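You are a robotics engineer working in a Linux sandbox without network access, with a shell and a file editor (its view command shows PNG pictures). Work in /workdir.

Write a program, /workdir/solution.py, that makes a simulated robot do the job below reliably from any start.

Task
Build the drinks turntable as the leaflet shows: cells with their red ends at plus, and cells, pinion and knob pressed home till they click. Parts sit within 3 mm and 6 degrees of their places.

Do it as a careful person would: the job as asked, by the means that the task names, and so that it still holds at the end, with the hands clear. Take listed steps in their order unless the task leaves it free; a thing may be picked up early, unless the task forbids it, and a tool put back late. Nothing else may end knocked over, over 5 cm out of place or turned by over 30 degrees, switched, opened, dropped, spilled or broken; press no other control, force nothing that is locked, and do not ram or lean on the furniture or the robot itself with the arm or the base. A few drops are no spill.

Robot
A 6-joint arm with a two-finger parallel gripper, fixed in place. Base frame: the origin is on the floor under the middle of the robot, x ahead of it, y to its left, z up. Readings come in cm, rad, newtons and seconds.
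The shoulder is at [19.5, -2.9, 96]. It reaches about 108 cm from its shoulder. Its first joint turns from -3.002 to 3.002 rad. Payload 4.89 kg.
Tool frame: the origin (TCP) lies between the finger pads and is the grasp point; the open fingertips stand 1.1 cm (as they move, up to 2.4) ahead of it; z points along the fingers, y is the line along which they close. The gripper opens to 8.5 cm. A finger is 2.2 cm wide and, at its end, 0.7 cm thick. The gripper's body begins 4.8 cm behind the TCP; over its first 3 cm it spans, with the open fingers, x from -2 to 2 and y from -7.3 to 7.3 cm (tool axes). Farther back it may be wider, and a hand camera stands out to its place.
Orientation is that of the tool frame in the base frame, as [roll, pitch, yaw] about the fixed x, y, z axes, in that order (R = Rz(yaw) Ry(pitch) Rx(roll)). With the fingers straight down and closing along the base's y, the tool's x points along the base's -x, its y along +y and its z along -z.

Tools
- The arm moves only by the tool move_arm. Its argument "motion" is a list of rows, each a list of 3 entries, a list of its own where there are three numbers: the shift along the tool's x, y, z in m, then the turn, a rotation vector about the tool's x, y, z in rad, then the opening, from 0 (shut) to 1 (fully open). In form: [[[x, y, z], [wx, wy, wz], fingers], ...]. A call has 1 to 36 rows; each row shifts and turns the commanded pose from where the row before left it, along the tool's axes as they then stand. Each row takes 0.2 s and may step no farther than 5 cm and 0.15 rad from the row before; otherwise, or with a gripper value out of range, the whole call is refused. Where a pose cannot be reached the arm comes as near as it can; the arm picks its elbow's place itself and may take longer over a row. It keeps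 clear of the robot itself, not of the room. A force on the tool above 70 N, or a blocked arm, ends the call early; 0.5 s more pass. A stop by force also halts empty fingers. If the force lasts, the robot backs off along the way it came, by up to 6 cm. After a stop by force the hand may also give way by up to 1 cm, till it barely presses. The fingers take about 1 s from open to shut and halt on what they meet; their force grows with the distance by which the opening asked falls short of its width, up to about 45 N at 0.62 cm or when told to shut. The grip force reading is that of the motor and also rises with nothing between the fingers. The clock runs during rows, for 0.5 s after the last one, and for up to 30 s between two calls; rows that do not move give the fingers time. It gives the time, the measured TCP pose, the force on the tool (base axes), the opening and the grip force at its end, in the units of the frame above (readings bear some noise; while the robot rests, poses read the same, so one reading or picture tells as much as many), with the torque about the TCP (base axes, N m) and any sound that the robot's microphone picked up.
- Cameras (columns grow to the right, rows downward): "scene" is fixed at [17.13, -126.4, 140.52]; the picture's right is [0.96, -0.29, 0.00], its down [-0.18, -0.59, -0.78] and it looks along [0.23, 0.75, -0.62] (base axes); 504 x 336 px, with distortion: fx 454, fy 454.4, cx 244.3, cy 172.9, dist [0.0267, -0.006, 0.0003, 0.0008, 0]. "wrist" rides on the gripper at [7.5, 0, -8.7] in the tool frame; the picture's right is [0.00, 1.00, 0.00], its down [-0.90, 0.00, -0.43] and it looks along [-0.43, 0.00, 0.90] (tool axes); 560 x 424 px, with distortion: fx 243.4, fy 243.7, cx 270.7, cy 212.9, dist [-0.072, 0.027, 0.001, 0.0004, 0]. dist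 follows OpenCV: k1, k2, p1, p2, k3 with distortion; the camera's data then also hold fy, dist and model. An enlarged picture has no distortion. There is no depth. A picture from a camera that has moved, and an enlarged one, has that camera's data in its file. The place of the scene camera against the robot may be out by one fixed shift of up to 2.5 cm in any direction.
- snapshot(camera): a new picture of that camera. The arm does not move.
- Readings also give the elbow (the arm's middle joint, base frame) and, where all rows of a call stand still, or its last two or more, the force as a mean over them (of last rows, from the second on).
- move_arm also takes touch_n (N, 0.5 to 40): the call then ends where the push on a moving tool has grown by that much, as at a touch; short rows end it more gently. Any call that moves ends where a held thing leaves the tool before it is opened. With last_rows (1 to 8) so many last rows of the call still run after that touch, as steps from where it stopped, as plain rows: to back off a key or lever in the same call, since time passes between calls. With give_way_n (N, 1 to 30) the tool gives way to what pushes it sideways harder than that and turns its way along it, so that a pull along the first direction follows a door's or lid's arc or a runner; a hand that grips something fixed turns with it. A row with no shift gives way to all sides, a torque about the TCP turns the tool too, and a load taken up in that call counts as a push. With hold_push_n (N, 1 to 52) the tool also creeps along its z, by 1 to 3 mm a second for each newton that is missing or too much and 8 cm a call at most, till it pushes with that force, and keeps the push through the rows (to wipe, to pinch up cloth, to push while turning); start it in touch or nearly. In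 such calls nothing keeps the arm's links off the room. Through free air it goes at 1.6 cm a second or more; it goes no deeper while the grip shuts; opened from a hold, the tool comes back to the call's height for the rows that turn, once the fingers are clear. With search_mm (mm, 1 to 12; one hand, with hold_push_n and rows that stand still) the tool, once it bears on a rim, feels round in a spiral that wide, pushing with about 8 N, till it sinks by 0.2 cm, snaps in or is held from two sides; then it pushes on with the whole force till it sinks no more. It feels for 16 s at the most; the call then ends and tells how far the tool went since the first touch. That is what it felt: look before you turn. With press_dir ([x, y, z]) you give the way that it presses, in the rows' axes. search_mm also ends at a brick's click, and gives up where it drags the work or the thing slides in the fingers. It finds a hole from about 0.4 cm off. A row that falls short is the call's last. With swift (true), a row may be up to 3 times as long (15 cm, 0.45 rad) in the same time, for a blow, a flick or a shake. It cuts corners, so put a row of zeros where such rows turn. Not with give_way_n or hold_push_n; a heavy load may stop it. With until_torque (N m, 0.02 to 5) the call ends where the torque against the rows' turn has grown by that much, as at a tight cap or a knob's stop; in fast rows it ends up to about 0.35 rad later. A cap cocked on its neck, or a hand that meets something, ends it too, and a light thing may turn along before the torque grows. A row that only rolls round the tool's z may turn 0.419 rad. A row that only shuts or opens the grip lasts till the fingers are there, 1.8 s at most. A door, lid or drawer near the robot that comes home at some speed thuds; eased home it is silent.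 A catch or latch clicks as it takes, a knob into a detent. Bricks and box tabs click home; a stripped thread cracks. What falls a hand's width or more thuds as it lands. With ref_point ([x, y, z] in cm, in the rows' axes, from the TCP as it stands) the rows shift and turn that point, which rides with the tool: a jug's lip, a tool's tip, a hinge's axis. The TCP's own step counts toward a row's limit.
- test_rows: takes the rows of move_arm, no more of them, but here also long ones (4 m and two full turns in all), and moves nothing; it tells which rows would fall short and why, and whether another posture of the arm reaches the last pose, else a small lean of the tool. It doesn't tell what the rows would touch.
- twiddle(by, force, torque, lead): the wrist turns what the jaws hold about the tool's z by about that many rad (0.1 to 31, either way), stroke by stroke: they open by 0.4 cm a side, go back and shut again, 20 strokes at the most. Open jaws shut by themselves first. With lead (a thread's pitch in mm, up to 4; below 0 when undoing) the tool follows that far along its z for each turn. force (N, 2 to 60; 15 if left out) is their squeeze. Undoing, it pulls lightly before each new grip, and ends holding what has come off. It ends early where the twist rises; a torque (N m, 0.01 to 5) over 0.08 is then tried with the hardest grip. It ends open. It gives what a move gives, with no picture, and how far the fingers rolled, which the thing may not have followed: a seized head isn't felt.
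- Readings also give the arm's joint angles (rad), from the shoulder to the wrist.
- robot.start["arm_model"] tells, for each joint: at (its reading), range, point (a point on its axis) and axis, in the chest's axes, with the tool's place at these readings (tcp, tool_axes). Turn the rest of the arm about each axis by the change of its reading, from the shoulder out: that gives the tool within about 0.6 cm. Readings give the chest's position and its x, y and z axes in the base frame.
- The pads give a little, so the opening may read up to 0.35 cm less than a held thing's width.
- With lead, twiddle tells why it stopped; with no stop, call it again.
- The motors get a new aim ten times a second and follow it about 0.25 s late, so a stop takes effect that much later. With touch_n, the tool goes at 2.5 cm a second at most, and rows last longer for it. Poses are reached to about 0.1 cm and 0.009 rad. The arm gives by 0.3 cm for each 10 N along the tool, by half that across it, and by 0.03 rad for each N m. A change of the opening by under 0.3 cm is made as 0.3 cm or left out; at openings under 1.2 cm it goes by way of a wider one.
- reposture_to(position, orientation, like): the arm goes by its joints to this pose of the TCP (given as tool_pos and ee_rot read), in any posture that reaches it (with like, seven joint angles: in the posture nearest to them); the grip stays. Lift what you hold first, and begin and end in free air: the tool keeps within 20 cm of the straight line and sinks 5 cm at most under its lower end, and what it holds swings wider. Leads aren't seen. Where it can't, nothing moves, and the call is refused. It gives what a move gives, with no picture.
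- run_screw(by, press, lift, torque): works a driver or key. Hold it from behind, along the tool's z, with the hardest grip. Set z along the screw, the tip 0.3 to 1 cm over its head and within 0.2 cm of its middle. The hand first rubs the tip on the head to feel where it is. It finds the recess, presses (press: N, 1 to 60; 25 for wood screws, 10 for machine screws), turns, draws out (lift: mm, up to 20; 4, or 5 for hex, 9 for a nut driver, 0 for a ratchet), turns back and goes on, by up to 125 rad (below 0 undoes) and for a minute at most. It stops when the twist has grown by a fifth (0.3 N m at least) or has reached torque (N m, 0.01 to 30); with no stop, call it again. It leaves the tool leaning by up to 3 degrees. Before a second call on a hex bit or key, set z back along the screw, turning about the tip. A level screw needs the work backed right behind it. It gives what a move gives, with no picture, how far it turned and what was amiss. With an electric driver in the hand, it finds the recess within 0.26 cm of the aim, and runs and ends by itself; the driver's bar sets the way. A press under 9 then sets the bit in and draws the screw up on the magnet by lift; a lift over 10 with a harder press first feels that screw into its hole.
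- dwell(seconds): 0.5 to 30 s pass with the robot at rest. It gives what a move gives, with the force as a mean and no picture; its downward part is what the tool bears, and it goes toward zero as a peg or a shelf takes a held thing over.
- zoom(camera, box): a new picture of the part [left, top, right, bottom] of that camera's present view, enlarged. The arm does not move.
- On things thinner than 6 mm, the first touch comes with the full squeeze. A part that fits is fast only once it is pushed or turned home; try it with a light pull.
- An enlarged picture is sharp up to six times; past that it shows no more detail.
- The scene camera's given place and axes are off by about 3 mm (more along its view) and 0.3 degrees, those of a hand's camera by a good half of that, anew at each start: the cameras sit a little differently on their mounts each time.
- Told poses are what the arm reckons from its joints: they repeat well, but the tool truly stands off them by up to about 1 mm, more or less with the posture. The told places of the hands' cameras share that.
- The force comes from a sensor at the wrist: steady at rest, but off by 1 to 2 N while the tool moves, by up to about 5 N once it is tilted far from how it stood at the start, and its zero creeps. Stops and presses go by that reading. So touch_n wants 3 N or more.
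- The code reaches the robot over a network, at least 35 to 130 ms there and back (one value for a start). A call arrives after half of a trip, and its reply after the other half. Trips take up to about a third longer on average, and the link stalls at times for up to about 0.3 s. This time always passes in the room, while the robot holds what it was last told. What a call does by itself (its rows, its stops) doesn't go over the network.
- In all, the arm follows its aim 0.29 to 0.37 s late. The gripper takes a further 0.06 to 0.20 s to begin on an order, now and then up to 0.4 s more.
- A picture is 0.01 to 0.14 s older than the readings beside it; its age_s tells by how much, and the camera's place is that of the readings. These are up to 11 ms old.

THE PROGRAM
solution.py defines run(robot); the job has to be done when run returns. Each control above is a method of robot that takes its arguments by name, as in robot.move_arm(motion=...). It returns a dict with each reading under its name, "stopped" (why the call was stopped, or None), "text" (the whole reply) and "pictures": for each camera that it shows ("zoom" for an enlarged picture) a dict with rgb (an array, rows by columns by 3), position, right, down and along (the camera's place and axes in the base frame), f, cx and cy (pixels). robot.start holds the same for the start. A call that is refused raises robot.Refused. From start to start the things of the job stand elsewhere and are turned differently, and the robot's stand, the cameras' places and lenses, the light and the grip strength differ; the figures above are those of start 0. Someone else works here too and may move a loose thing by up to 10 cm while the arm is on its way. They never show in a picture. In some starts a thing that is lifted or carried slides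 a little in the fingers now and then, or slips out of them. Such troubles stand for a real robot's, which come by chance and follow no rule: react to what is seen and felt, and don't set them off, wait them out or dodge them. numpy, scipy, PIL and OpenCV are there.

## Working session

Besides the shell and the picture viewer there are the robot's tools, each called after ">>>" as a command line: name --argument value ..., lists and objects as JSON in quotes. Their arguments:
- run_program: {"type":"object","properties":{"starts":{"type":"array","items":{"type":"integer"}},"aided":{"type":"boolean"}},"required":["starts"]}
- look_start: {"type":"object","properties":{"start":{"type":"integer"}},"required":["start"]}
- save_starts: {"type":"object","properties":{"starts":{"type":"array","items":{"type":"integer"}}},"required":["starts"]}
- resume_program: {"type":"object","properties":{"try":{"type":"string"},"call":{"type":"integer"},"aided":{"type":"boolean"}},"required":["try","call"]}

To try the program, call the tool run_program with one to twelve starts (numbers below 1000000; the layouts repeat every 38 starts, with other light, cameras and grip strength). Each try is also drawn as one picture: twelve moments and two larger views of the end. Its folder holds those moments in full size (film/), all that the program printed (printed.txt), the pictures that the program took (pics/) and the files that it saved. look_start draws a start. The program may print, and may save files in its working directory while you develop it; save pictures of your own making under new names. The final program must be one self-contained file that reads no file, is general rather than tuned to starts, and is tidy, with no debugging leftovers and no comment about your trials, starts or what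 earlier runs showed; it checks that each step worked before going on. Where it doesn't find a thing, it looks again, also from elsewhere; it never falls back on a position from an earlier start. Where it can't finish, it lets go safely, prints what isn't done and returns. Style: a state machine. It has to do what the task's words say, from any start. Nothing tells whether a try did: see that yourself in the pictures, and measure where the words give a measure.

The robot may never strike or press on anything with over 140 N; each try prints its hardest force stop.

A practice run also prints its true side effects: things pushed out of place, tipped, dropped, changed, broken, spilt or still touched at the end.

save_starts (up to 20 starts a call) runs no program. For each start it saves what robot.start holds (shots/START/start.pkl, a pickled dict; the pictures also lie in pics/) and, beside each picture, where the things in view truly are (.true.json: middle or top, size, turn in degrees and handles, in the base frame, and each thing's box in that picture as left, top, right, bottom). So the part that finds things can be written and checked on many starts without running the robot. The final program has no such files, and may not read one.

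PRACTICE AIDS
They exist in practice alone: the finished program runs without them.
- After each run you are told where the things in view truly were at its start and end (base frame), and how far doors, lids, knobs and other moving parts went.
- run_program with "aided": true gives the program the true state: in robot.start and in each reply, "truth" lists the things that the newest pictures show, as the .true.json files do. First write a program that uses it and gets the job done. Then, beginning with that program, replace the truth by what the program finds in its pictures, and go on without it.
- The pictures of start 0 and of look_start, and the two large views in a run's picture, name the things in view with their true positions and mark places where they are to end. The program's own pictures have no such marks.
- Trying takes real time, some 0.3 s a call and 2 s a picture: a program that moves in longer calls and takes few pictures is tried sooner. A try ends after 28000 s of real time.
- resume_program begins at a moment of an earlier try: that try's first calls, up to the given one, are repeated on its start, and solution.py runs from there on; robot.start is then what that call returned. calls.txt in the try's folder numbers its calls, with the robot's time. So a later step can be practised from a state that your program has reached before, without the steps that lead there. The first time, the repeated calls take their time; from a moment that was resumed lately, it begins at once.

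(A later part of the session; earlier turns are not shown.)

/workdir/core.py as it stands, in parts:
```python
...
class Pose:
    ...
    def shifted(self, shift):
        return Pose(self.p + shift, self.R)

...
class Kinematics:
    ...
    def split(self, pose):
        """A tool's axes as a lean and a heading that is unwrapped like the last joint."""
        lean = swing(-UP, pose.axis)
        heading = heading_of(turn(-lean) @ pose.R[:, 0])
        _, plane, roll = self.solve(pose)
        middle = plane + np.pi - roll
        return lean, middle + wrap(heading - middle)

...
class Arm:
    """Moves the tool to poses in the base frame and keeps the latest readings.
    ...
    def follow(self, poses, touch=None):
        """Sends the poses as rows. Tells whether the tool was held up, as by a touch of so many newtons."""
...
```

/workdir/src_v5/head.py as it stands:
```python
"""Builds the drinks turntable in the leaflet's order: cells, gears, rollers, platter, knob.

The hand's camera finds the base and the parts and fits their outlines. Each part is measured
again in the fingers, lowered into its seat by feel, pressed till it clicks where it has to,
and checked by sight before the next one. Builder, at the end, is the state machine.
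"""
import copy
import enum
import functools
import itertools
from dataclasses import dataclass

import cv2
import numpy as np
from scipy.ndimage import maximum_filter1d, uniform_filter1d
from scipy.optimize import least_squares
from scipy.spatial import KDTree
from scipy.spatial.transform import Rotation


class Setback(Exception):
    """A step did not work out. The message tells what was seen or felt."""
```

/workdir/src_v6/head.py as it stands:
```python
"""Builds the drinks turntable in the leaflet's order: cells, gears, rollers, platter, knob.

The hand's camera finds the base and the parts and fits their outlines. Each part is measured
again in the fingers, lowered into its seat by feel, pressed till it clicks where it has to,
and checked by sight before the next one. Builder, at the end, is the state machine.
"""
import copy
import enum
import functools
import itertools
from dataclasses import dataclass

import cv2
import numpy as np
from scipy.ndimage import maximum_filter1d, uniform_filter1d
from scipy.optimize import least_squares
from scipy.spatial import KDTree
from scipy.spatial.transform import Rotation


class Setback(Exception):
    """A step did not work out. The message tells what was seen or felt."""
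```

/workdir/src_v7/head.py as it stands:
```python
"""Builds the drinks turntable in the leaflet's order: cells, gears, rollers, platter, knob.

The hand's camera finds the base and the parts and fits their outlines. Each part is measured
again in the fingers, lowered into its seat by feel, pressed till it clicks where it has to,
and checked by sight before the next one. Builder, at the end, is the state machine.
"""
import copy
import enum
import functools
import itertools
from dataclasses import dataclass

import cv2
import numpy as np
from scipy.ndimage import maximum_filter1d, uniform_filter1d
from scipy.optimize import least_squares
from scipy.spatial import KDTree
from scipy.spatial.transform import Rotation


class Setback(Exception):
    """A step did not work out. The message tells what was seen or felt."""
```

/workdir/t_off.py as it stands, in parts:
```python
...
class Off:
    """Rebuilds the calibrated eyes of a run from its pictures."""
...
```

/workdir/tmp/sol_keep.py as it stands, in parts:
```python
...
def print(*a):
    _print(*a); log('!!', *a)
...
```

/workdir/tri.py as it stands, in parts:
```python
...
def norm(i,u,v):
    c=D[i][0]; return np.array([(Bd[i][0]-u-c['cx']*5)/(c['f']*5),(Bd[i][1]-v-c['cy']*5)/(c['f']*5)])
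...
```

```bash
cd /workdir && cat src/j_bench.py src/h_room.py; cat mk.sh mkfinal.sh; ls runs | tail -30
```

```text
# ---------------------------------------------------------------- what is known of the table

USUAL_TABLE_HEIGHT = 74.0
FREE_RADIUS = 30.0


@dataclass(eq=False)
class Spot:
    """Where a loose part seems to lie, and how surely."""

    kind: Kind
    pose: Pose
    score: float

    @property
    def middle(self):
        return self.pose(self.kind.shape.middle)

    def is_at(self, other, within):
        return self.kind is other.kind and flat_distance(self.middle, other.middle) < within


class Bench:
    """What is known of the base, the fitted parts, the loose ones and all else on the table.

    target: the spot of the part at hand. held: that part's pose in the fingers, while they hold it.
    tried: spots that were of no use. free: (point, room) of places where a part could be laid down.
    stations: the places that were looked at from high up, each with a view and the raised points seen.
    astray: whether the part at hand may have come to lie on the base.
    """

    def __init__(self):
        self.steps = leaflet_steps()
        self.base = None
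        self.stations = []
        self.leaflets = []
        self.fixtures = np.zeros((0, 4))
        self.loose = []
        self.tried = []
        self.free = []
        self.target = None
        self.held = None
        self.astray = False

    @property
    def table(self):
        return USUAL_TABLE_HEIGHT if self.base is None else self.base.p[2] - DECK_HEIGHT

    @property
    def fitted(self):
        return [step for step in self.steps if step.seen is not None]

    def wanted(self, kind):
        return sum(step.kind is kind and step.seen is None for step in self.steps)

    def on_base(self, points, margin=0.0):
        x, y, _ = np.moveaxis(self.base.inverse()(points), -1, 0)
        on_tab = (np.abs(x) < TAB_HALF_WIDTH + margin) & (-TAB_END - margin < y) & (y < 0)
        return on_tab | (np.hypot(x, y) < DECK_RADIUS + margin)

    def ground(self, points):
        """The points of the table, the base or the fitted platter that lie under these."""
        z = np.where(self.on_base(points), self.base.p[2], self.table)
        for step in self.fitted:
            if step.kind is PLATTER:
                on_mat = np.linalg.norm((points - self.base.p)[..., :2], axis=-1) < DECK_RADIUS
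                z = np.where(on_mat, self.base(step.seat.p)[2] + PLATTER_SHAPE.mat[1], z)
        return np.concatenate([points[..., :2], z[..., None]], axis=-1)

    def hides(self, points, eye):
        """Which of the points the base or a leaflet hides from the eye."""
        share = (self.base.p[2] - points[..., 2:]) / (eye[2] - points[..., 2:])
        behind_base = (share[..., 0] > 0) & self.on_base(points + share * (eye - points))
        return np.any([behind_base] + [leaflet.hides(points, eye) for leaflet in self.leaflets], axis=0)

    def is_fitted(self, kind, middle):
        return any(step.kind is kind and flat_distance(self.base(step.seat.p), middle) < 1.2
                   for step in self.fitted)

    def merit(self, spot):
        """A spot's score, less for one far off or among the colours of the fitted parts."""
        doubt = 0.3 * (self.on_base(spot.middle) and not self.astray)
        return spot.score - doubt - 0.03 * max(0.0, flat_distance(spot.middle, self.base.p) - 34)

    def spots_of(self, kind):
        """The spots of a kind, the likeliest first."""
        return sorted((spot for spot in self.loose if spot.kind is kind and self.merit(spot) > 0.2),
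                      key=self.merit, reverse=True)

    def next_spot(self, kind):
        """Where to look for a part next, or None. One that has fallen on the base comes first."""
        fresh = [spot for spot in self.spots_of(kind) if not any(spot.is_at(old, 1.2) for old in self.tried)]
        fallen = [spot for spot in fresh if self.astray and spot.score > 0.55 and self.on_base(spot.middle)]
        return next(iter(fallen + fresh), None)

    def things(self):
        """Points (x, y, z, margin) on all that the hand should keep clear of, but for its target."""
        things = [self.fixtures]
        if self.base is not None:
            things.append(with_margin(self.base(base_points()), 0))
        things += [with_margin((self.base @ step.seat)(step.kind.shape.points), 0) for step in self.fitted]
        things += [with_margin(spot.pose(kind.shape.points), 0.15) for kind in KINDS
                   for spot in self.spots_of(kind)[:self.wanted(kind)]
                   if spot.score > 0.4 and spot is not self.target]
        return np.vstack(things)

    def is_shut_off(self, point):
        return any(leaflet.shuts_off(point) for leaflet in self.leaflets)

    def is_surveyed(self, point):
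        return any(flat_distance(place, point) < 13 for place, _, _ in self.stations)

    def note_fixtures(self):
        """Works out from the stations what stands up from the table."""
        _, views, raised = zip(*self.stations)
        raised = np.vstack(raised)
        raised = clustered(raised[~self.on_base(raised, 1.0)])
        self.leaflets = [leaflet for leaflet in find_leaflets(raised, self.table, views)
                         if not leaflet.shuts_off(self.base.p)]
        self.loose = [spot for spot in self.loose if not self.is_shut_off(spot.middle)]
        self.fixtures = with_margin(np.vstack([raised] + [leaflet.points() for leaflet in self.leaflets]), 0.8)

    def note_parts(self, views, centre, half):
        """Renews the loose parts known in a square of the table from pictures of it; gives their maps.

        A spot that no longer shows may only be in glare, so its score fades by degrees.
        """
        points = self.ground(grid(centre, half, MAP_STEP))
        maps = [TableMap(view, points, self.hides) for view in views]

        def in_sight(spot):
            i, j = np.round((spot.middle - centre + half)[:2] / MAP_STEP).astype(int)
            border = spot.kind.shape.size / MAP_STEP
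            return border < min(i, j) and max(i, j) < len(points) - border and any(m.seen[i, j] for m in maps)

        found = [Spot(kind, kind.likeliest(ground, views), score) for kind in filter(self.wanted, KINDS)
                 for ground, score in spots(maps, kind.scorer, max(2.2, kind.shape.radius), 0.25)]
        found = [spot for spot in found if in_sight(spot)
                 and not (self.is_fitted(spot.kind, spot.middle) or self.is_shut_off(spot.middle))]
        for spot in filter(in_sight, self.loose):
            spot.score *= 0 if any(spot.is_at(other, 2.0) for other in found) else 0.55
        self.loose = [spot for spot in self.loose if spot.score > 0.2] + found
        return maps

    def note_free_places(self, maps):
        """Finds room on the bare table round the base."""
        points = maps[0].points
        bare = (mean_score(maps, TableMap.plainness) > 0) & ~self.on_base(points, 1.0)
        patches = cv2.connectedComponents(bare.astype(np.uint8), connectivity=4)[1]
        votes = np.bincount(patches[bare & self.on_base(points, 5.0)], minlength=2)
        table = np.pad(patches == max(votes.argmax(), 1), 1).astype(np.uint8)
        room = MAP_STEP * cv2.distanceTransform(table, cv2.DIST_L2, 3)[1:-1, 1:-1]
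        usable = (room > 2.5) & (np.linalg.norm(points - self.base.p, axis=2) < FREE_RADIUS)
        self.free = strongest(points[usable], room[usable], 3, 80)

    def note_target(self, spot):
        self.target = spot
        self.loose = [other for other in self.loose if not other.is_at(spot, 1.4)] + [spot]

    def note_fitted(self, step, pose):
        step.seen = pose
        self.target, self.astray = None, False
        self.loose = [spot for spot in self.loose if not self.is_fitted(spot.kind, spot.middle)]

    def note_let_go(self, tool):
        """The held part has left the tool here: it should lie somewhere below."""
        kind, pose = self.target.kind, tool @ self.held
        self.target.pose = kind.resting(self.ground(pose(kind.shape.middle)), kind.righted(pose.axis))
        self.target.score = 1.0
        self.tried, self.held, self.astray = [], None, True
# ---------------------------------------------------------------- what stands in the hand's way


def edge_pixels(view, spacing):
    """Pixels on the picture's edges, one at the most to each square of the given side."""
    slope = np.hypot(cv2.Sobel(view.brightness, -1, 1, 0), cv2.Sobel(view.brightness, -1, 0, 1)) / 8
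    rows, columns = np.array(slope.shape) // spacing
    squares = slope[:rows * spacing, :columns * spacing].reshape(rows, spacing, columns, spacing)
    squares = squares.transpose(0, 2, 1, 3).reshape(rows, columns, -1)
    row, column = np.nonzero(squares.max(axis=2) > 0.015)
    down, right = np.divmod(squares.argmax(axis=2)[row, column], spacing)
    pixels = np.column_stack([column * spacing + right, row * spacing + down]).astype(float)
    return pixels[~view.behind_fingers(view.camera.p + 30 * view.rays(pixels))]


def raised_points(view, others, table):
    """Points above the table, from the edges in one picture matched in pictures beside it."""
    steps = np.arange(-4, 5, 2)
    patches = edge_pixels(view, 5)[:, None] + np.stack(np.meshgrid(steps, steps), -1).reshape(-1, 2)

    def pattern(picture, pixels):
        values = picture.sample(pixels, picture.brightness)
        values -= values.mean(axis=1, keepdims=True)
        return values / (np.linalg.norm(values, axis=1, keepdims=True) + 0.01)

    own = pattern(view, patches)
    ground = view.on_plane(patches, table) - view.camera.p
    depth = view.camera.p[2] - table
    shares = 1 / np.linspace(0.4, depth / max(depth - 27, 10), 90)
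    match = np.array([np.min([np.sum(own * pattern(other, other.project(view.camera.p + share * ground)), axis=1)
                              for other in others], axis=0) for share in shares])
    best = match.argmax(axis=0)
    rival = np.where(np.abs(np.arange(len(shares))[:, None] - best) > 4, match, 0).max(axis=0)
    points = view.camera.p + shares[best, None] * ground.mean(axis=1)
    sure = (match.max(axis=0) > 0.85) & (match.max(axis=0) > rival + 0.15)
    return points[sure & (points[:, 2] > table + 4.5)]


def clustered(points):
    """Those of the points that have a few others close by."""
    return points[KDTree(points).query_ball_point(points, 2.5, return_length=True) > 3]


class Leaflet:
    """An A3 sheet that leans on a stand, from points in its plane and views that show its sides.

    Its frame: the origin is the middle of its foot, y runs up the sheet and z faces the reader.
    """

    HALF_WIDTH, LENGTH, LEAN, TO_WALL = 21.0, 31.5, np.radians(30), 27.0

    def __init__(self, points, table, views):
        def offsets(heading):
            return points @ hand_down(heading, self.LEAN)[:, 0]

        facing = min(headings(720), key=lambda heading: np.var(offsets(heading)))
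        normal, along = hand_down(facing, self.LEAN)[:, 0], level(facing + np.pi / 2)
        upward, middle = np.cross(normal, along), points.mean(axis=0)
        self.frame = Pose(middle - upward * (middle[2] - table) / upward[2],
                          np.column_stack([along, upward, normal]))
        places, half = np.arange(-50, 50, 0.25), round(4 * self.HALF_WIDTH)
        edges = self.edge_scores(places, views)
        sides, within = np.roll(edges, half) + np.roll(edges, -half), maximum_filter1d(edges, 2 * half - 16)
        inside = np.sum(np.abs((points - middle) @ along - places[:, None]) < self.HALF_WIDTH + 0.5, axis=1)
        scores = sides - 2 * within + 2 * inside / inside.max()
        self.frame = self.frame.shifted(places[half + scores[half:-half].argmax()] * along)
        self.backward = -level(facing)

    def holds(self, points, thickness):
        x, _, z = self.frame.inverse()(points).T
        return (np.abs(x) < self.HALF_WIDTH + 1) & (np.abs(z) < thickness)

    def edge_scores(self, places, views):
        """For each place along the foot, how clearly the views show an edge that runs up from it."""
        x, y = np.meshgrid(places, np.arange(1, self.LENGTH - 2), indexing='ij')
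        lines = self.frame(np.stack([x, y, 0 * x], -1))
        total, count = 0, 20
        for view in views:
            left, right = (np.median([view.colours(lines + side * k * self.frame.R[:, 0]) for k in (0.3, 0.6, 0.9)],
                                     axis=0) for side in (1, -1))
            shown = view.inside(view.project(lines), 8) & ~view.behind_fingers(lines)
            total += np.sum(shown * np.minimum(np.linalg.norm(left - right, axis=2) / 0.25, 1), axis=1)
            count += shown.sum(axis=1)
        return total / count

    def points(self):
        """Points on the sheet, on the sides of its stand and on the wall that it is taken to stand before."""
        x, y = np.meshgrid(np.arange(-self.HALF_WIDTH, self.HALF_WIDTH + 0.5), np.arange(0.5, self.LENGTH + 0.5))
        sheet = self.frame(np.stack([x, y, 0 * x], -1))
        sides = sheet[:, [0, -1]].reshape(-1, 3)
        below = np.vstack([sides - drop * UP for drop in np.arange(1.5, self.LENGTH, 1.5)])
        wall = [self.frame([x, 0, 0]) + self.TO_WALL * self.backward + z * UP
                for x in np.arange(-34, 35, 2) for z in np.arange(1, 60, 2)]
        return np.vstack([sheet.reshape(-1, 3), below[below[:, 2] > self.frame.p[2]], wall])

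    def shuts_off(self, point):
        """Whether a place lies under the stand or close to the wall."""
        behind, aside = (point - self.frame.p) @ self.backward, abs(self.frame.inverse()(point)[0])
        return behind > (1 if aside < self.HALF_WIDTH - 1 else self.TO_WALL - 4)

    def hides(self, points, eye):
        points, eye = self.frame.inverse()(points), self.frame.inverse()(eye)
        behind = points[..., 2] * eye[2] < 0
        met = eye + (points - eye) * eye[2] / np.where(behind, eye[2] - points[..., 2], 1)[..., None]
        return behind & (np.abs(met[..., 0]) < self.HALF_WIDTH) & (0 < met[..., 1]) & (met[..., 1] < self.LENGTH)


def densest(points, radius):
    """The most points that lie within the radius of one of them."""
    return points[max(KDTree(points).query_ball_point(points[::3], radius), key=len)]


def find_leaflets(points, table, views):
    """The leaflets among raised points."""
    normals = np.array([hand_down(heading, Leaflet.LEAN)[:, 0] for heading in headings(180)])
    leaflets = []
    while len(points) >= 20:
        group = densest(points, 12)
        offsets = normals @ group.T
        slabs = np.round((offsets - offsets.min()) / 0.3).astype(int)
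        votes = uniform_filter1d([np.bincount(row, minlength=slabs.max() + 1) * 1.0 for row in slabs], 5)
        normal, slab = np.unravel_index(votes.argmax(), votes.shape)
        sheet = group[np.abs(slabs[normal] - slab) <= 2]
        if len(sheet) < 20 or np.ptp(sheet[:, 2]) < 6:
            break
        rough = Leaflet(sheet, table, views)
        leaflet = Leaflet(points[rough.holds(points, 0.8)], table, views)
        if all(flat_distance(leaflet.frame.p, other.frame.p) > 2 * Leaflet.HALF_WIDTH for other in leaflets):
            leaflets.append(leaflet)
        points = points[~(rough.holds(points, 3.0) | leaflet.holds(points, 3.0))]
    return leaflets


def with_margin(points, margin):
    return np.column_stack([points, np.full(len(points), margin)])


class Hand:
    """The gripper at some opening, with its camera and, if it counts, what it holds (shape, pose)."""

    CAMERA_AND_WRIST = np.array([[[3, -3, -15], [11, 3, -7]], [[-5, -5, -32], [5, 5, -16]]], float)

    def __init__(self, opening, load=None):
        self.boxes = np.vstack([hand_boxes(opening), self.CAMERA_AND_WRIST])
        self.load = load
        corners = [corner for low, high in self.boxes for corner in itertools.product(*zip(low, high))]
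        self.hull = np.vstack([corners] + ([load[1](load[0].points)] if load else []))

    def hang(self, axes):
        """How far below the TCP the hand ends when the tool has these axes."""
        return float(-np.min(self.hull @ axes[2]))

    def clearance(self, things, tool):
        """The least gap between the hand and things (x, y, z, margin)."""
        things = things[np.hypot(*(things[:, :2] - tool.p[:2]).T) < 24 + 12 * np.hypot(*tool.axis[:2])]
        if len(things) == 0:
            return np.inf
        points = tool.inverse()(things[:, :3])
        gaps = np.maximum(self.boxes[:, :1] - points, points - self.boxes[:, 1:]).max(axis=2).min(axis=0)
        if self.load:
            shape, held = self.load
            x, y, z = held.inverse()(points).T
            beyond = [np.hypot(x, y) - shape.radius, shape.bottom - z, z - shape.top]
            gaps = np.minimum(gaps, np.max(beyond, axis=0))
        return float(np.min(gaps - things[:, 3]))
cd /workdir; sh mkcore.sh; cat core.py dev_tail.py > solution.py; python3 -m pyflakes solution.py 2>/dev/null; python3 -c "import ast;ast.parse(open('solution.py').read())"
cd /workdir; sh mkcore.sh; python3 - <<'P'
import re, ast
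lines = open('core.py').read().split('\n')
keep = [l for l in lines if not re.match(r'\s*(log|keep)\(', l) and not re.match(r'\s*if .*: log\(', l)]
text = '\n'.join(keep)
ast.parse(text)
open('solution.py', 'w').write(text)
print(len(lines) - len(keep), 'lines stripped;', len(keep), 'left; longest', max(map(len, keep)))
P
python3 -m pyflakes solution.py
038_start88
038_start89
038_start90
038_start91
038_start92
038_start93
039_start100
039_start101
039_start102
039_start103
039_start104
039_start105
039_start94
039_start95
039_start96
039_start97
039_start98
039_start99
040_start106
040_start107
040_start108
040_start109
040_start110
040_start111
040_start112
040_start113
040_start114
040_start115
040_start116
040_start117
```

```bash
cd /workdir && ls runs/040_start107 && cat runs/040_start107/printed.txt && wc -l runs/040_start107/calls.txt && grep -n -i "snapshot" runs/040_start107/calls.txt | tail -40; grep -n "PLATTER_SHAPE =" -A8 src/e_shapes.py; grep -n "class Platter\|class Dish" -A25 src/e_shapes.py
```

```text
calls.txt
film
film.png
pics
printed.txt
solution.py
platter: it no longer lies where it was seen
platter: it stops 1.9 cm above its seat
platter: it has slipped out of the fingers
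platter: it has to be laid down anew
platter: it is not where it was looked for
platter: it is not in its seat
platter: it is not where it was looked for
platter: it has to be laid down anew
platter: the base is nowhere to be seen
platter: the base is nowhere to be seen
platter: the base is nowhere to be seen
platter: the base is nowhere to be seen
platter: the base is nowhere to be seen
platter: the base is nowhere to be seen
platter: the base is nowhere to be seen
platter: the base is nowhere to be seen
platter: the base is nowhere to be seen
platter: the base is nowhere to be seen
platter: the base is nowhere to be seen
platter: the base is nowhere to be seen
platter: the base is nowhere to be seen
platter: the base is nowhere to be seen
platter: the base is nowhere to be seen
platter: the base is nowhere to be seen
platter: the base is nowhere to be seen
Not fitted: platter, knob
2059 runs/040_start107/calls.txt
1832:1832 2907.7 s snapshot
1834:1834 2912.0 s snapshot
1839:1839 2919.6 s snapshot
1841:1841 2924.2 s snapshot
1843:1843 2927.8 s snapshot
1853:1853 2943.1 s snapshot
1859:1859 2953.9 s snapshot
1861:1861 2957.8 s snapshot
1871:1871 2974.7 s snapshot
1873:1873 2978.1 s snapshot
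1883:1883 2993.5 s snapshot
1893:1893 3010.5 s snapshot
1895:1895 3014.5 s snapshot
1905:1905 3032.8 s snapshot
1907:1907 3037.2 s snapshot
1912:1912 3044.6 s snapshot
1914:1914 3049.3 s snapshot
1916:1916 3052.8 s snapshot
1926:1926 3068.3 s snapshot
1936:1936 3085.1 s snapshot
1938:1938 3089.0 s snapshot
1948:1948 3105.9 s snapshot
1950:1950 3109.4 s snapshot
1960:1960 3125.0 s snapshot
1970:1970 3142.0 s snapshot
1972:1972 3145.9 s snapshot
1982:1982 3164.2 s snapshot
1984:1984 3168.6 s snapshot
1989:1989 3176.3 s snapshot
1991:1991 3181.0 s snapshot
1993:1993 3184.6 s snapshot
2003:2003 3200.3 s snapshot
2013:2013 3217.3 s snapshot
2015:2015 3221.3 s snapshot
2025:2025 3238.1 s snapshot
2027:2027 3241.6 s snapshot
2037:2037 3257.0 s snapshot
2043:2043 3267.8 s snapshot
2045:2045 3271.7 s snapshot
2055:2055 3290.1 s snapshot
128:PLATTER_SHAPE = Dish(9.0, 3.2, 8.665, (7.94, 2.04))
129-
130-
131-def fit_shape(views, shape, pose, free, slack):
132-    """Fits a shape that lies within about slack cm of the pose."""
133-    scale = views[-1].scale_at(pose.p)
134-    tight = max(1.0, scale * (0.015 if len(views) == 1 else 0.04))
135-    fine = max(3, 1.5 * tight)
136-    coarse = [r for r in slack * scale * np.array([1, 0.6, 0.35]) if r > fine] + [fine]
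91:class Dish(Shape):
92-    """A flat cylinder with a thin rim round a sunken mat."""
93-
94-    def __init__(self, radius, height, inner, mat):
95-        super().__init__([(0, 0), (radius, 0), (radius, height), (0, height)],
96-                         [(radius, height), (inner, height)], spacing=0.3)
97-        self.inner, self.mat = inner, mat
98-        x, y, z = self.points.T
99-        z[(z > mat[1]) & (np.hypot(x, y) < inner)] = mat[1]
100-
101-    def mat_outline(self, view, pose):
102-        eye = pose.inverse()(view.camera.p)
103-        points, tangents = circle_outline(*self.mat, self.spacing)
104-        at_rim = points + (eye - points) * (self.top - self.mat[1]) / max(eye[2] - self.mat[1], 0.1)
105-        shown = np.hypot(at_rim[:, 0], at_rim[:, 1]) < self.inner - 0.1
106-        return points[shown], tangents[shown]
107-
108-    def outline(self, view, pose, teeth=True):
109-        return joined([super().outline(view, pose), self.mat_outline(view, pose)])
110-
111-
112-def gear_shape(count, hub, height, bore):
113-    root, tip, face, bevel = 0.05 * count - 0.1, 0.05 * count + 0.088, 0.8, 0.15
114-    top = [(hub, height - bevel), (hub - bevel, height)]
115-    return Shape([(0, 0), (root, 0), (root, face), (hub, face), *top, (0, height)],
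116-                 [*top, (bore, height), (hub, face), (bore, 0)], (count, root, tip, face))
```

```bash
cd /workdir && cat dev_tail.py && cat mkcore.sh && cat t_tmp.py && cat t_off.py
```

```text
# ---- development only
import pickle as _pickle, time as _time
_LOG = open('log.txt', 'w'); _KEEP = []; _B = []
def log(*a):
    import builtins
    builtins.print('%6.1f' % (_B[0].arm.reading['time_s'] if _B else 0), *a, file=_LOG, flush=True)
_print = print
def print(*a):
    _print(*a); log('!!', *a)
def _cv(x):
    if isinstance(x, View): return ('View', {k: _cv(v) for k, v in x.__dict__.items() if k not in ('tones', 'brightness', 'smooth')})
    if isinstance(x, Pose): return ('Pose', x.p, x.R)
    if isinstance(x, dict): return {k: _cv(v) for k, v in x.items()}
    if isinstance(x, (list, tuple)): return [_cv(v) for v in x]
    return x
def keep(*a): _KEEP.append(_cv(list(a)))
def run(robot):
    b = Builder(robot); _B.append(b)
    try: b.run()
    finally: _pickle.dump(_KEEP, open('save.pkl', 'wb'))
cd /workdir; python3 - <<'P'
import glob
open('core.py','w').write('\n\n'.join(open(f).read().strip('\n')+'\n' for f in ['src/head.py']+sorted(glob.glob('src/[a-y]_*.py'))))
P
from t_off import *
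import core; core.log=core.keep=lambda *a:None
ims=[]
def inhand(o,i,held):
    o.arm.opening=0.3; view=o.view(i); kind=PLATTER
    expected,(_,y,z)=view.tool@held,view.tool.R.T
    fit=Fit(expected,0,0)
    for pitch,slide in itertools.product((0,0.15,-0.15,0.3,-0.3),(0,0.3,0.6,-0.3)):
        guess=expected.turned(pitch*y,kind.pads(view.tool)).shifted(slide*z)
        fit=best_fit([fit,kind.fit_in_hand(view,guess)])
        if fit.support>SURE_FIT: break
    h=view.tool.inverse()@fit.pose
    print(i,h.p.round(2),h.axis.round(3),round(fit.support,2),'tool z',view.tool.p[2].round(2),view.tool.axis.round(2), 'rim point', h.inverse()([0,0,tip_reach(0.34)]).round(2))
    ims.append(overlay(view,fit.pose,kind.shape.outline(view,fit.pose),2)[100:760,460:]); return h
h0=Pose([0,8.83,4.4],np.diag([1,-1,-1.]))
o=Off('040_start107',[57.2,-59.0,76.4],-85)
h=inhand(o,167,h0); inhand(o,168,h)
o=Off('040_start110',[58.4,-60.3,76.4],-89)
h=inhand(o,144,h0); inhand(o,145,h)
h=inhand(o,176,h0); inhand(o,177,h)
o.arm.opening=8.5
st=leaflet_steps()[9]; base=fit_tab(o.view(146),o.true); print(base.support,(base.pose.p-o.true.p).round(2),np.degrees(base.pose.heading-o.true.heading)); base=base.pose
for i in (147,179):
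    v=o.view(i).seen_from(base)
    sh=best_fit([fit_shape([v],PLATTER_SHAPE,st.seat,SHIFTING_FREELY,0.25)])
    for s,sl in ((sh.pose,0.15),(st.seat,0.25)):
        f=fit_shape([v],PLATTER_SHAPE,s,tilting(st.seat),sl); print(i,f.support,(f.pose(PLATTER_SHAPE.middle)-st.seat(PLATTER_SHAPE.middle)).round(2),np.degrees(angle_between(f.pose.axis,UP)))
    ims.append(overlay(v,f.pose,PLATTER_SHAPE.outline(v,f.pose),2))
mont(ims,4,'tmp/m.png',(440,440))
import sys, glob, json
from devtools import *
def picture(path):
    j=json.load(open(path+'.json')); j['rgb']=np.array(Image.open(path+'.png').convert('RGB')); return j
NOM=Pose([7.5,0,-8.7], np.column_stack([[0,1,0],unit([-0.9,0,-0.43]),unit([-0.43,0,0.9])]))
class Off:
    """Rebuilds the calibrated eyes of a run from its pictures."""
    def __init__(self, run, middle, yaw, skip=0):
        self.files=[f[:-4] for f in sorted(glob.glob(f'runs/{run}/pics/*.png'), key=lambda f:int(f.split('/')[-1].split('_')[0]))]
        class R: pass
        rb=R(); rb.start={'pictures':{'wrist':picture(f'runs/{run}/pics/000_wrist')}}
        self.arm=R(); self.arm.opening=8.5; self.arm.pose=View(rb.start['pictures']['wrist']).told@NOM.inverse()
        self.eyes=Eyes(rb,self.arm)
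        true=flat_pose(np.array(middle,float),np.radians(yaw)); true.p+=2.6*level(true.heading+np.pi/2); true.p[2]=76.8
        zs=[i for i,f in enumerate(self.files) if f.endswith('zoom')][skip:skip+6]
        base=true; S=[]
        for i in zs:
            v=self.view(i); fit=fit_marks(v,base); base=fit.pose; S.append((v,base))
        self.base,self.miss=self.eyes.calibrate(S[1:]); self.true=true
    def view(self,i):
        p=picture(self.files[i]); self.arm.pose=View(p).told@NOM.inverse()
        return self.eyes.taken(p)
```

```bash
cd /workdir && grep -n -i "snapshot\|zoom" runs/040_start107/calls.txt | awk -F: '{print NR, $0}' | sed -n 160,180p; ls runs/040_start107/pics | grep png | sed -n 160,180p; sed -n 1,5p runs/040_start107/calls.txt
```

```text
160 503:503 675.5 s zoom
161 504:504 675.7 s zoom
162 505:505 675.8 s zoom
163 506:506 675.9 s zoom
164 507:507 676.1 s zoom
165 509:509 686.0 s snapshot
166 519:519 700.2 s snapshot
167 521:521 706.9 s snapshot
168 598:598 806.6 s snapshot
169 599:599 806.8 s zoom
170 601:601 810.7 s snapshot
171 603:603 812.8 s snapshot
172 605:605 814.7 s snapshot
173 607:607 821.4 s snapshot
174 608:608 821.7 s zoom
175 610:610 824.6 s zoom
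176 612:612 832.2 s snapshot
177 627:627 864.2 s zoom
178 629:629 868.1 s snapshot
179 630:630 868.3 s zoom
180 632:632 870.8 s snapshot
1247_zoom.png
1249_zoom.png
1251_zoom.png
1253_zoom.png
1255_wrist.png
1257_wrist.png
1259_zoom.png
1261_zoom.png
1263_zoom.png
1265_zoom.png
1267_wrist.png
1269_wrist.png
1271_zoom.png
1273_zoom.png
1275_zoom.png
1277_zoom.png
1279_wrist.png
1281_zoom.png
1283_zoom.png
1285_wrist.png
1288_wrist.png
1 0.1 s snapshot
2 4.2 s move_arm
3 4.4 s snapshot
4 7.5 s move_arm
5 7.7 s snapshot
```

```bash
cd /workdir && sed -n 505,600p runs/040_start107/calls.txt | awk '{printf "%s %s %s | ", $1,$2,$4} END {print ""}'; python3 - <<'P'
from t_off import *
o=Off('040_start107',[57.2,-59.0,76.4],-85)
for i in (165,166,167,168,169): print(i,o.files[i])
P
```

```text
505 675.8 zoom | 506 675.9 zoom | 507 676.1 zoom | 508 685.9 move_arm | 509 686.0 snapshot | 510 687.3 move_arm | 511 688.4 move_arm | 512 689.6 move_arm | 513 690.7 move_arm | 514 692.0 move_arm | 515 695.2 move_arm | 516 696.3 move_arm | 517 697.9 move_arm | 518 700.0 move_arm | 519 700.2 snapshot | 520 706.8 move_arm | 521 706.9 snapshot | 522 713.7 move_arm | 523 715.1 move_arm | 524 716.2 move_arm | 525 717.4 move_arm | 526 718.5 move_arm | 527 719.7 move_arm | 528 720.8 move_arm | 529 721.9 move_arm | 530 723.1 move_arm | 531 724.2 move_arm | 532 725.4 move_arm | 533 726.5 move_arm | 534 727.6 move_arm | 535 728.8 move_arm | 536 729.9 move_arm | 537 731.1 move_arm | 538 732.2 move_arm | 539 733.3 move_arm | 540 734.5 move_arm | 541 735.6 move_arm | 542 736.8 move_arm | 543 737.9 move_arm | 544 739.1 move_arm | 545 740.2 move_arm | 546 741.3 move_arm | 547 742.5 move_arm | 548 743.6 move_arm | 549 744.8 move_arm | 550 745.9 move_arm | 551 747.0 move_arm | 552 748.2 move_arm | 553 749.3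 move_arm | 554 750.5 move_arm | 555 751.6 move_arm | 556 752.8 move_arm | 557 753.9 move_arm | 558 755.0 move_arm | 559 756.2 move_arm | 560 757.4 move_arm | 561 758.5 move_arm | 562 759.6 move_arm | 563 760.8 move_arm | 564 761.9 move_arm | 565 763.0 move_arm | 566 764.2 move_arm | 567 765.3 move_arm | 568 766.5 move_arm | 569 767.6 move_arm | 570 768.8 move_arm | 571 769.9 move_arm | 572 771.0 move_arm | 573 772.2 move_arm | 574 773.3 move_arm | 575 774.4 move_arm | 576 775.6 move_arm | 577 776.7 move_arm | 578 777.9 move_arm | 579 779.0 move_arm | 580 780.1 move_arm | 581 781.3 move_arm | 582 782.4 move_arm | 583 783.6 move_arm | 584 784.7 move_arm | 585 785.8 move_arm | 586 787.0 move_arm | 587 788.1 move_arm | 588 789.2 move_arm | 589 790.4 move_arm | 590 791.5 move_arm | 591 792.7 move_arm | 592 794.2 move_arm | 593 797.4 move_arm | 594 798.6 move_arm | 595 799.9 move_arm | 596 801.6 move_arm | 597 806.5 move_arm | 598 806.6 snapshot | 599 806.8 zoom | 600 810.5 move_arm | 
165 runs/040_start107/pics/553_zoom
166 runs/040_start107/pics/555_wrist
167 runs/040_start107/pics/565_wrist
168 runs/040_start107/pics/568_wrist
169 runs/040_start107/pics/647_wrist
```

```bash
cd /workdir && sh mkcore.sh && cat core.py > solution.py && cat >> solution.py <<'P'

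def log(*a): pass
def keep(*a): pass
def run(robot):
    arm = Arm.__new__(Arm); arm.robot = robot; arm.reading = robot.start; arm.aim = arm.pose; arm.width = 0; arm.clicks = arm.bumps = 0
    class K:
        def can_reach(self, *a): return True
    arm.kinematics = K()
    def show(tag):
        r = arm.reading
        robot.snapshot(camera='wrist')
        print(tag, r['time_s'], r['tool_pos'], r['opening'], r['grip_force'], r['contact_force'], r['wrist_torque'])
    def go(shift, n):
        arm.follow([arm.aim.shifted(np.array(shift, float) * k / n) for k in range(1, n + 1)] + [arm.aim.shifted(np.array(shift, float))] * 2)
    show('gripped')
    go([0, 0, 1.5], 5); show('up1.5')
    go([0, 0, 1.5], 1); show('up3')
    go([0, 0, 3], 2); show('up6')
    go([0, 0, 3], 2); show('up9')
    for _ in range(3):
        arm.reading = robot.dwell(seconds=3); show('dwell')
    go([0, 0, 4], 3); show('up13')
    go([0, 6, 0], 4); show('side')
    go([0, -6, 0], 4); show('side')
    arm.reading = robot.dwell(seconds=10); show('dwell')
P
```

```text
(no output)
```

>>> resume_program --try "040_start107" --call 517

```text
start 107: the program ran to its end; ended at 735 s after 23 calls; force stops 0; side effects: tt platter is still touched; picture: runs/041_start107/film.png
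truly, at the start (base frame, cm): turntable base middle [57.2, -59.0, 76.4], turned -85.0 degrees; large gear middle [36.2, -34.7, 75.2], turned -105.0 degrees; blue gear middle [40.6, -53.7, 75.0], turned -151.0 degrees; orange roller middle [47.1, -44.2, 75.5], turned -176.0 degrees; orange roller middle [52.5, -43.8, 75.5], turned 4.0 degrees; orange roller middle [58.2, -43.3, 75.5], turned -176.0 degrees; orange roller middle [63.8, -42.9, 75.5], turned -176.0 degrees; turntable platter middle [59.1, -86.0, 75.6], turned -177.0 degrees; brass pinion middle [37.7, -65.1, 75.0], turned -59.0 degrees; speed knob middle [35.9, -75.7, 75.0], turned -83.0 degrees; battery cell middle [46.6, -36.5, 75.2], turned 46.0 degrees; battery cell middle [54.7, -32.0, 75.1], turned 94.0 degrees
truly, at the end (base frame, cm): turntable base middle [57.2, -59.0, 76.4], turned -85.0 degrees; orange roller middle [54.6, -54.4, 78.4], turned -130.0 degrees; turntable platter middle [52.9, -83.1, 85.9], turned -180.0 degrees; speed knob middle [35.9, -75.7, 75.0], turned -83.0 degrees; battery cell middle [55.1, -59.2, 78.0], turned -85.0 degrees; snow screen middle [42.2, -105.5, 75.1], turned -90.0 degrees; snow drawer middle [60.0, -105.5, 76.6], turned -90.0 degrees; brass bearing middle [37.5, -115.5, 74.8], turned -90.0 degrees; leaflet middle [82.1, -63.4, 87.3], turned -90.0 degrees
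truly, parts that move: carton inner wall turns from 90 (shut) to 0 (open) degrees: 0 at the start, 0 to 0 on the way, 0 at the end; carton wall top turns from 90 (shut) to 0 (open) degrees: 0 at the start, 0 to 0 on the way, 0 at the end; carton front wall turns from 90 (shut) to 0 (open) degrees: -0 at the start, -0 to -0 on the way, -0 at the end; carton right front ear turns from 90 (shut) to 0 (open) degrees: 0 at the start, 0 to 0 on the way, 0 at the end; carton left front ear turns from 90 (shut) to 0 (open) degrees: 0 at the start, 0 to 0 on the way, 0 at the end
gripped 697.9 [44.99, -81.21, 78.39] 0.28 21.3 [0.8, 0.3, 1.9] [0.02, -0.09, 0.13]
up1.5 700.2 [44.95, -81.23, 79.73] 0.32 22.1 [-0.6, -0.5, -3.4] [0.1, 0.1, -0.02]
up3 701.7 [44.97, -81.19, 81.29] 0.39 23.1 [-0.6, -0.1, -3.6] [0.05, 0.1, -0.03]
up6 703.4 [44.94, -81.21, 84.27] 0.53 24.3 [-0.5, -0.3, -4.1] [0.07, 0.16, -0.01]
up9 705.2 [44.94, -81.19, 87.24] 0.53 24.2 [-0.3, 0.0, -3.9] [0.04, 0.18, 0.0]
dwell 709.1 [44.94, -81.19, 87.25] 0.53 24.0 [-0.6, 0.2, -4.1] [0.0, 0.15, -0.02]
dwell 712.8 [44.95, -81.19, 87.25] 0.53 24.3 [-0.5, 0.0, -4.0] [0.04, 0.15, -0.01]
dwell 716.6 [44.94, -81.19, 87.25] 0.53 24.9 [-0.6, 0.2, -4.0] [0.01, 0.14, -0.02]
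up13 719.3 [44.95, -81.22, 91.26] 0.53 24.4 [-0.7, 0.5, -4.5] [-0.05, 0.12, 0.0]
side 721.4 [45.0, -75.33, 91.26] 0.53 24.6 [-1.0, -0.9, -4.3] [0.16, 0.09, 0.0]
side 723.5 [44.96, -81.27, 91.29] 0.53 24.3 [-0.2, -0.1, -3.6] [0.06, 0.18, -0.01]
dwell 734.3 [44.97, -81.27, 91.31] 0.55 24.7 [-0.2, 0.1, -3.7] [0.03, 0.19, 0.0]
```

```bash
cd /workdir && for d in runs/038_start* runs/03[4-7]_start*; do [ -f $d/log.txt ] && echo $d $(grep " grip " $d/log.txt | awk '{printf "%s/%s ", $3,$4}' | awk '{print $1, $(NF-2), $(NF-1), $NF}') $(grep "in hand" $d/log.txt | tail -3 | head -2 | sed 's/.*in hand//; s/was.*\]//' | tr -s ' ' | tr '\n' '|'); done | cut -c1-220 | head -60
```

```text
runs/034_start52 1.45/38.2 2.09/38.3 0.29/33.1 2.35/38.2 [-0.278 8.743 4.905] [-0.014 0.04 -0.999] 0.82 289| [-0.269 8.72 4.934] [-0.014 0.048 -0.999] 0.8 295|
runs/034_start63 1.45/37.9 2.08/37.7 0.36/34.6 2.38/37.9 [-0.094 8.716 4.647] [-0.004 0.026 -1. ] 0.84 271| [-0.091 8.692 4.681] [-0.004 0.031 -1. ] 0.83 273|
runs/036_start64 1.41/45.5 2.08/45.5 0.19/40.1 2.37/45.9 [-0.077 -8.721 4.799] [ 0.003 -0.033 -0.999] 0.81 232| [-0.071 -8.701 4.806] [ 0.002 -0.036 -0.999] 0.76 234|
runs/036_start65 1.44/44.7 2.4/44.5 2.4/44.7 2.37/45.2 [-0.295 8.699 4.691] [-0.005 0.027 -1. ] 0.83 261| [-0.287 8.662 4.686] [-0.007 0.033 -0.999] 0.84 263|
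runs/036_start66 1.44/41.1 2.08/40.5 0.2/35.4 2.37/40.9 [-0.212 8.679 4.694] [-0.002 0.032 -0.999] 0.82 251| [-0.191 8.679 4.725] [-0.002 0.036 -0.999] 0.8 253|
runs/036_start67 1.44/29.3 2.06/29.5 2.06/29.4 0.21/24.7 [0.359 0.005 1.911] [1. 0.002 0.003] 0.96 75| [ 0.287 -8.597 5.198] [ 0.001 -0.079 -0.997] 0.86 276|
runs/036_start68 1.45/40.2 2.08/39.4 0.36/35.9 2.41/40.0 [0.164 8.735 4.756] [-0.002 0.03 -1. ] 0.83 265| [0.25 8.646 5.109] [ 0.007 0.055 -0.998] 0.78 292|
runs/036_start69 1.44/31.8 2.09/32.3 0.19/26.3 2.39/32.0 [0.07 8.695 4.843] [ 0.002 0.042 -0.999] 0.78 258| [0.084 8.572 5.097] [-0.001 0.076 -0.997] 0.81 284|
runs/036_start70 1.44/42.2 2.08/41.5 0.32/37.8 2.36/41.9 [0.237 8.74 4.682] [ 0.006 0.028 -1. ] 0.84 255| [0.249 8.716 4.702] [ 0.006 0.034 -0.999] 0.78 263|
runs/036_start71 1.44/37.8 2.06/37.9 0.28/33.6 2.34/38.5 [-0.276 -8.699 4.795] [-0.01 -0.035 -0.999] 0.82 237| [-0.204 -8.618 5.071] [-0.016 -0.053 -0.998] 0.81 252|
runs/036_start72 1.44/44.5 2.08/44.4 0.36/41.1 2.36/44.9 [-0.124 8.712 4.68 ] [-0.007 0.025 -1. ] 0.8 261| [-0.114 8.697 4.712] [-0.008 0.03 -1. ] 0.83 264|
runs/036_start73 1.44/42.7 2.09/42.3 0.36/39.3 2.36/42.8 [-0.065 8.741 4.693] [-0.001 0.028 -1. ] 0.82 278| [-0.072 8.736 4.755] [ 0.003 0.032 -0.999] 0.81 278|
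runs/036_start74 1.4/43.5 2.08/43.6 0.36/40.7 2.37/44.0 [-0.015 -8.799 4.824] [-0. -0.025 -1. ] 0.73 254| [-5.00e-03 -8.77e+00 4.84e+00] [-0.002 -0.032 -0.999] 0.75 257|
runs/036_start75 1.43/33.9 2.08/33.8 0.4/31.0 2.36/33.5 [ 7.000e-03 -8.743e+00 4.751e+00] [ 0.001 -0.032 -0.999] 0.83 247| [ 8.000e-03 -8.716e+00 4.763e+00] [ 0. -0.037 -0.999] 0.81 249|
runs/037_start43 1.4/27.0 2.07/27.4 0.31/22.8 2.42/27.1 [-0.213 8.595 5.121] [ 0.001 0.077 -0.997] 0.82 307| [-0.273 8.265 5.876] [ 0.008 0.165 -0.986] 0.78 363|
runs/037_start67 1.44/30.0 2.06/30.1 0.24/25.1 2.42/29.8 [ 0.359 -8.65 4.979] [ 0.001 -0.06 -0.998] 0.84 261| [ 0.355 -8.563 5.197] [-0.001 -0.082 -0.997] 0.85 276|
runs/037_start76 1.41/31.7 2.08/31.8 0.36/28.3 2.35/31.7 [-0.156 8.671 4.689] [ 0.001 0.038 -0.999] 0.81 263| [-0.168 8.646 4.745] [-0. 0.045 -0.999] 0.76 268|
runs/037_start77 1.44/35.7 2.09/35.3 0.4/32.9 2.41/35.9 [ 3.000e-03 -8.763e+00 4.707e+00] [ 0.003 -0.03 -1. ] 0.82 245| [ 4.000e-03 -8.729e+00 4.714e+00] [ 0.001 -0.035 -0.999] 0.81 250|
runs/037_start78 1.4/42.3 2.09/41.8 0.36/38.2 2.37/41.4 [0.155 8.718 4.686] [-0.001 0.025 -1. ] 0.82 271| [0.155 8.689 4.703] [-0.001 0.031 -1. ] 0.77 273|
runs/037_start79 1.39/38.8 2.08/38.6 0.23/33.7 2.38/38.7 [0.346 8.692 4.678] [-0.003 0.032 -0.999] 0.81 260| [0.349 8.673 4.719] [-0.003 0.036 -0.999] 0.78 262|
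runs/037_start80 1.45/35.7 2.08/35.2 0.23/30.7 2.35/35.7 [-0.267 8.687 4.817] [-0.014 0.042 -0.999] 0.86 268| [-0.273 8.661 4.855] [-0.014 0.049 -0.999] 0.9 272|
runs/037_start81 1.44/31.7 2.39/31.6 2.36/31.5 2.36/31.9 [-0.18 8.709 4.805] [-0.002 0.046 -0.999] 0.84 268| [-0.21 8.688 4.886] [-0.001 0.052 -0.999] 0.82 274|
```

```bash
cd /workdir && cat runs/03[3-8]_start*/log.txt 2>/dev/null | grep "in hand" | awk '{print $(NF-1)}' | sort -n | awk '{a[int($1*20)]++} END {for (k=0;k<=20;k++) if (a[k]) print k/20, a[k]}'; python3 - <<'P'
import glob,re,numpy as np
D=[]
for f in glob.glob('runs/03[3-8]_start*/log.txt'):
    for l in open(f):
        if 'in hand' in l:
            v=[np.array(x.split(),float) for x in re.findall(r'\[([^\]]*)\]',l)]
            if abs(v[0][1])<5: D.append(np.linalg.norm(v[0]-v[2]))
D=np.array(D); print(len(D), np.quantile(D,[.5,.8,.9,.95,.99,1]).round(2))
P
grep -h "in hand" runs/03[3-8]_start*/log.txt | awk '$(NF-1)<0.62' | head; cat ed.py
```

```text
0.35 1
0.65 6
0.7 12
0.75 58
0.8 94
0.85 114
0.9 92
0.95 22
1 1
332 [0.05 0.08 0.09 0.12 0.19 0.25]
 669.6 in hand [-0.611  8.654  4.926] [ 0.271  0.085 -0.959] was [-0.297  8.733  4.921] 0.36 296
def sub(p,a,b,n=1):
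    s=open(p).read(); assert s.count(a)>=1,(p,a); assert n==0 or s.count(a)==n,(p,a,s.count(a)); open(p,'w').write(s.replace(a,b))
def between(p,a,b,new):
    s=open(p).read(); i=s.index(a); j=s.index(b,i); open(p,'w').write(s[:i]+new+s[j:])
```

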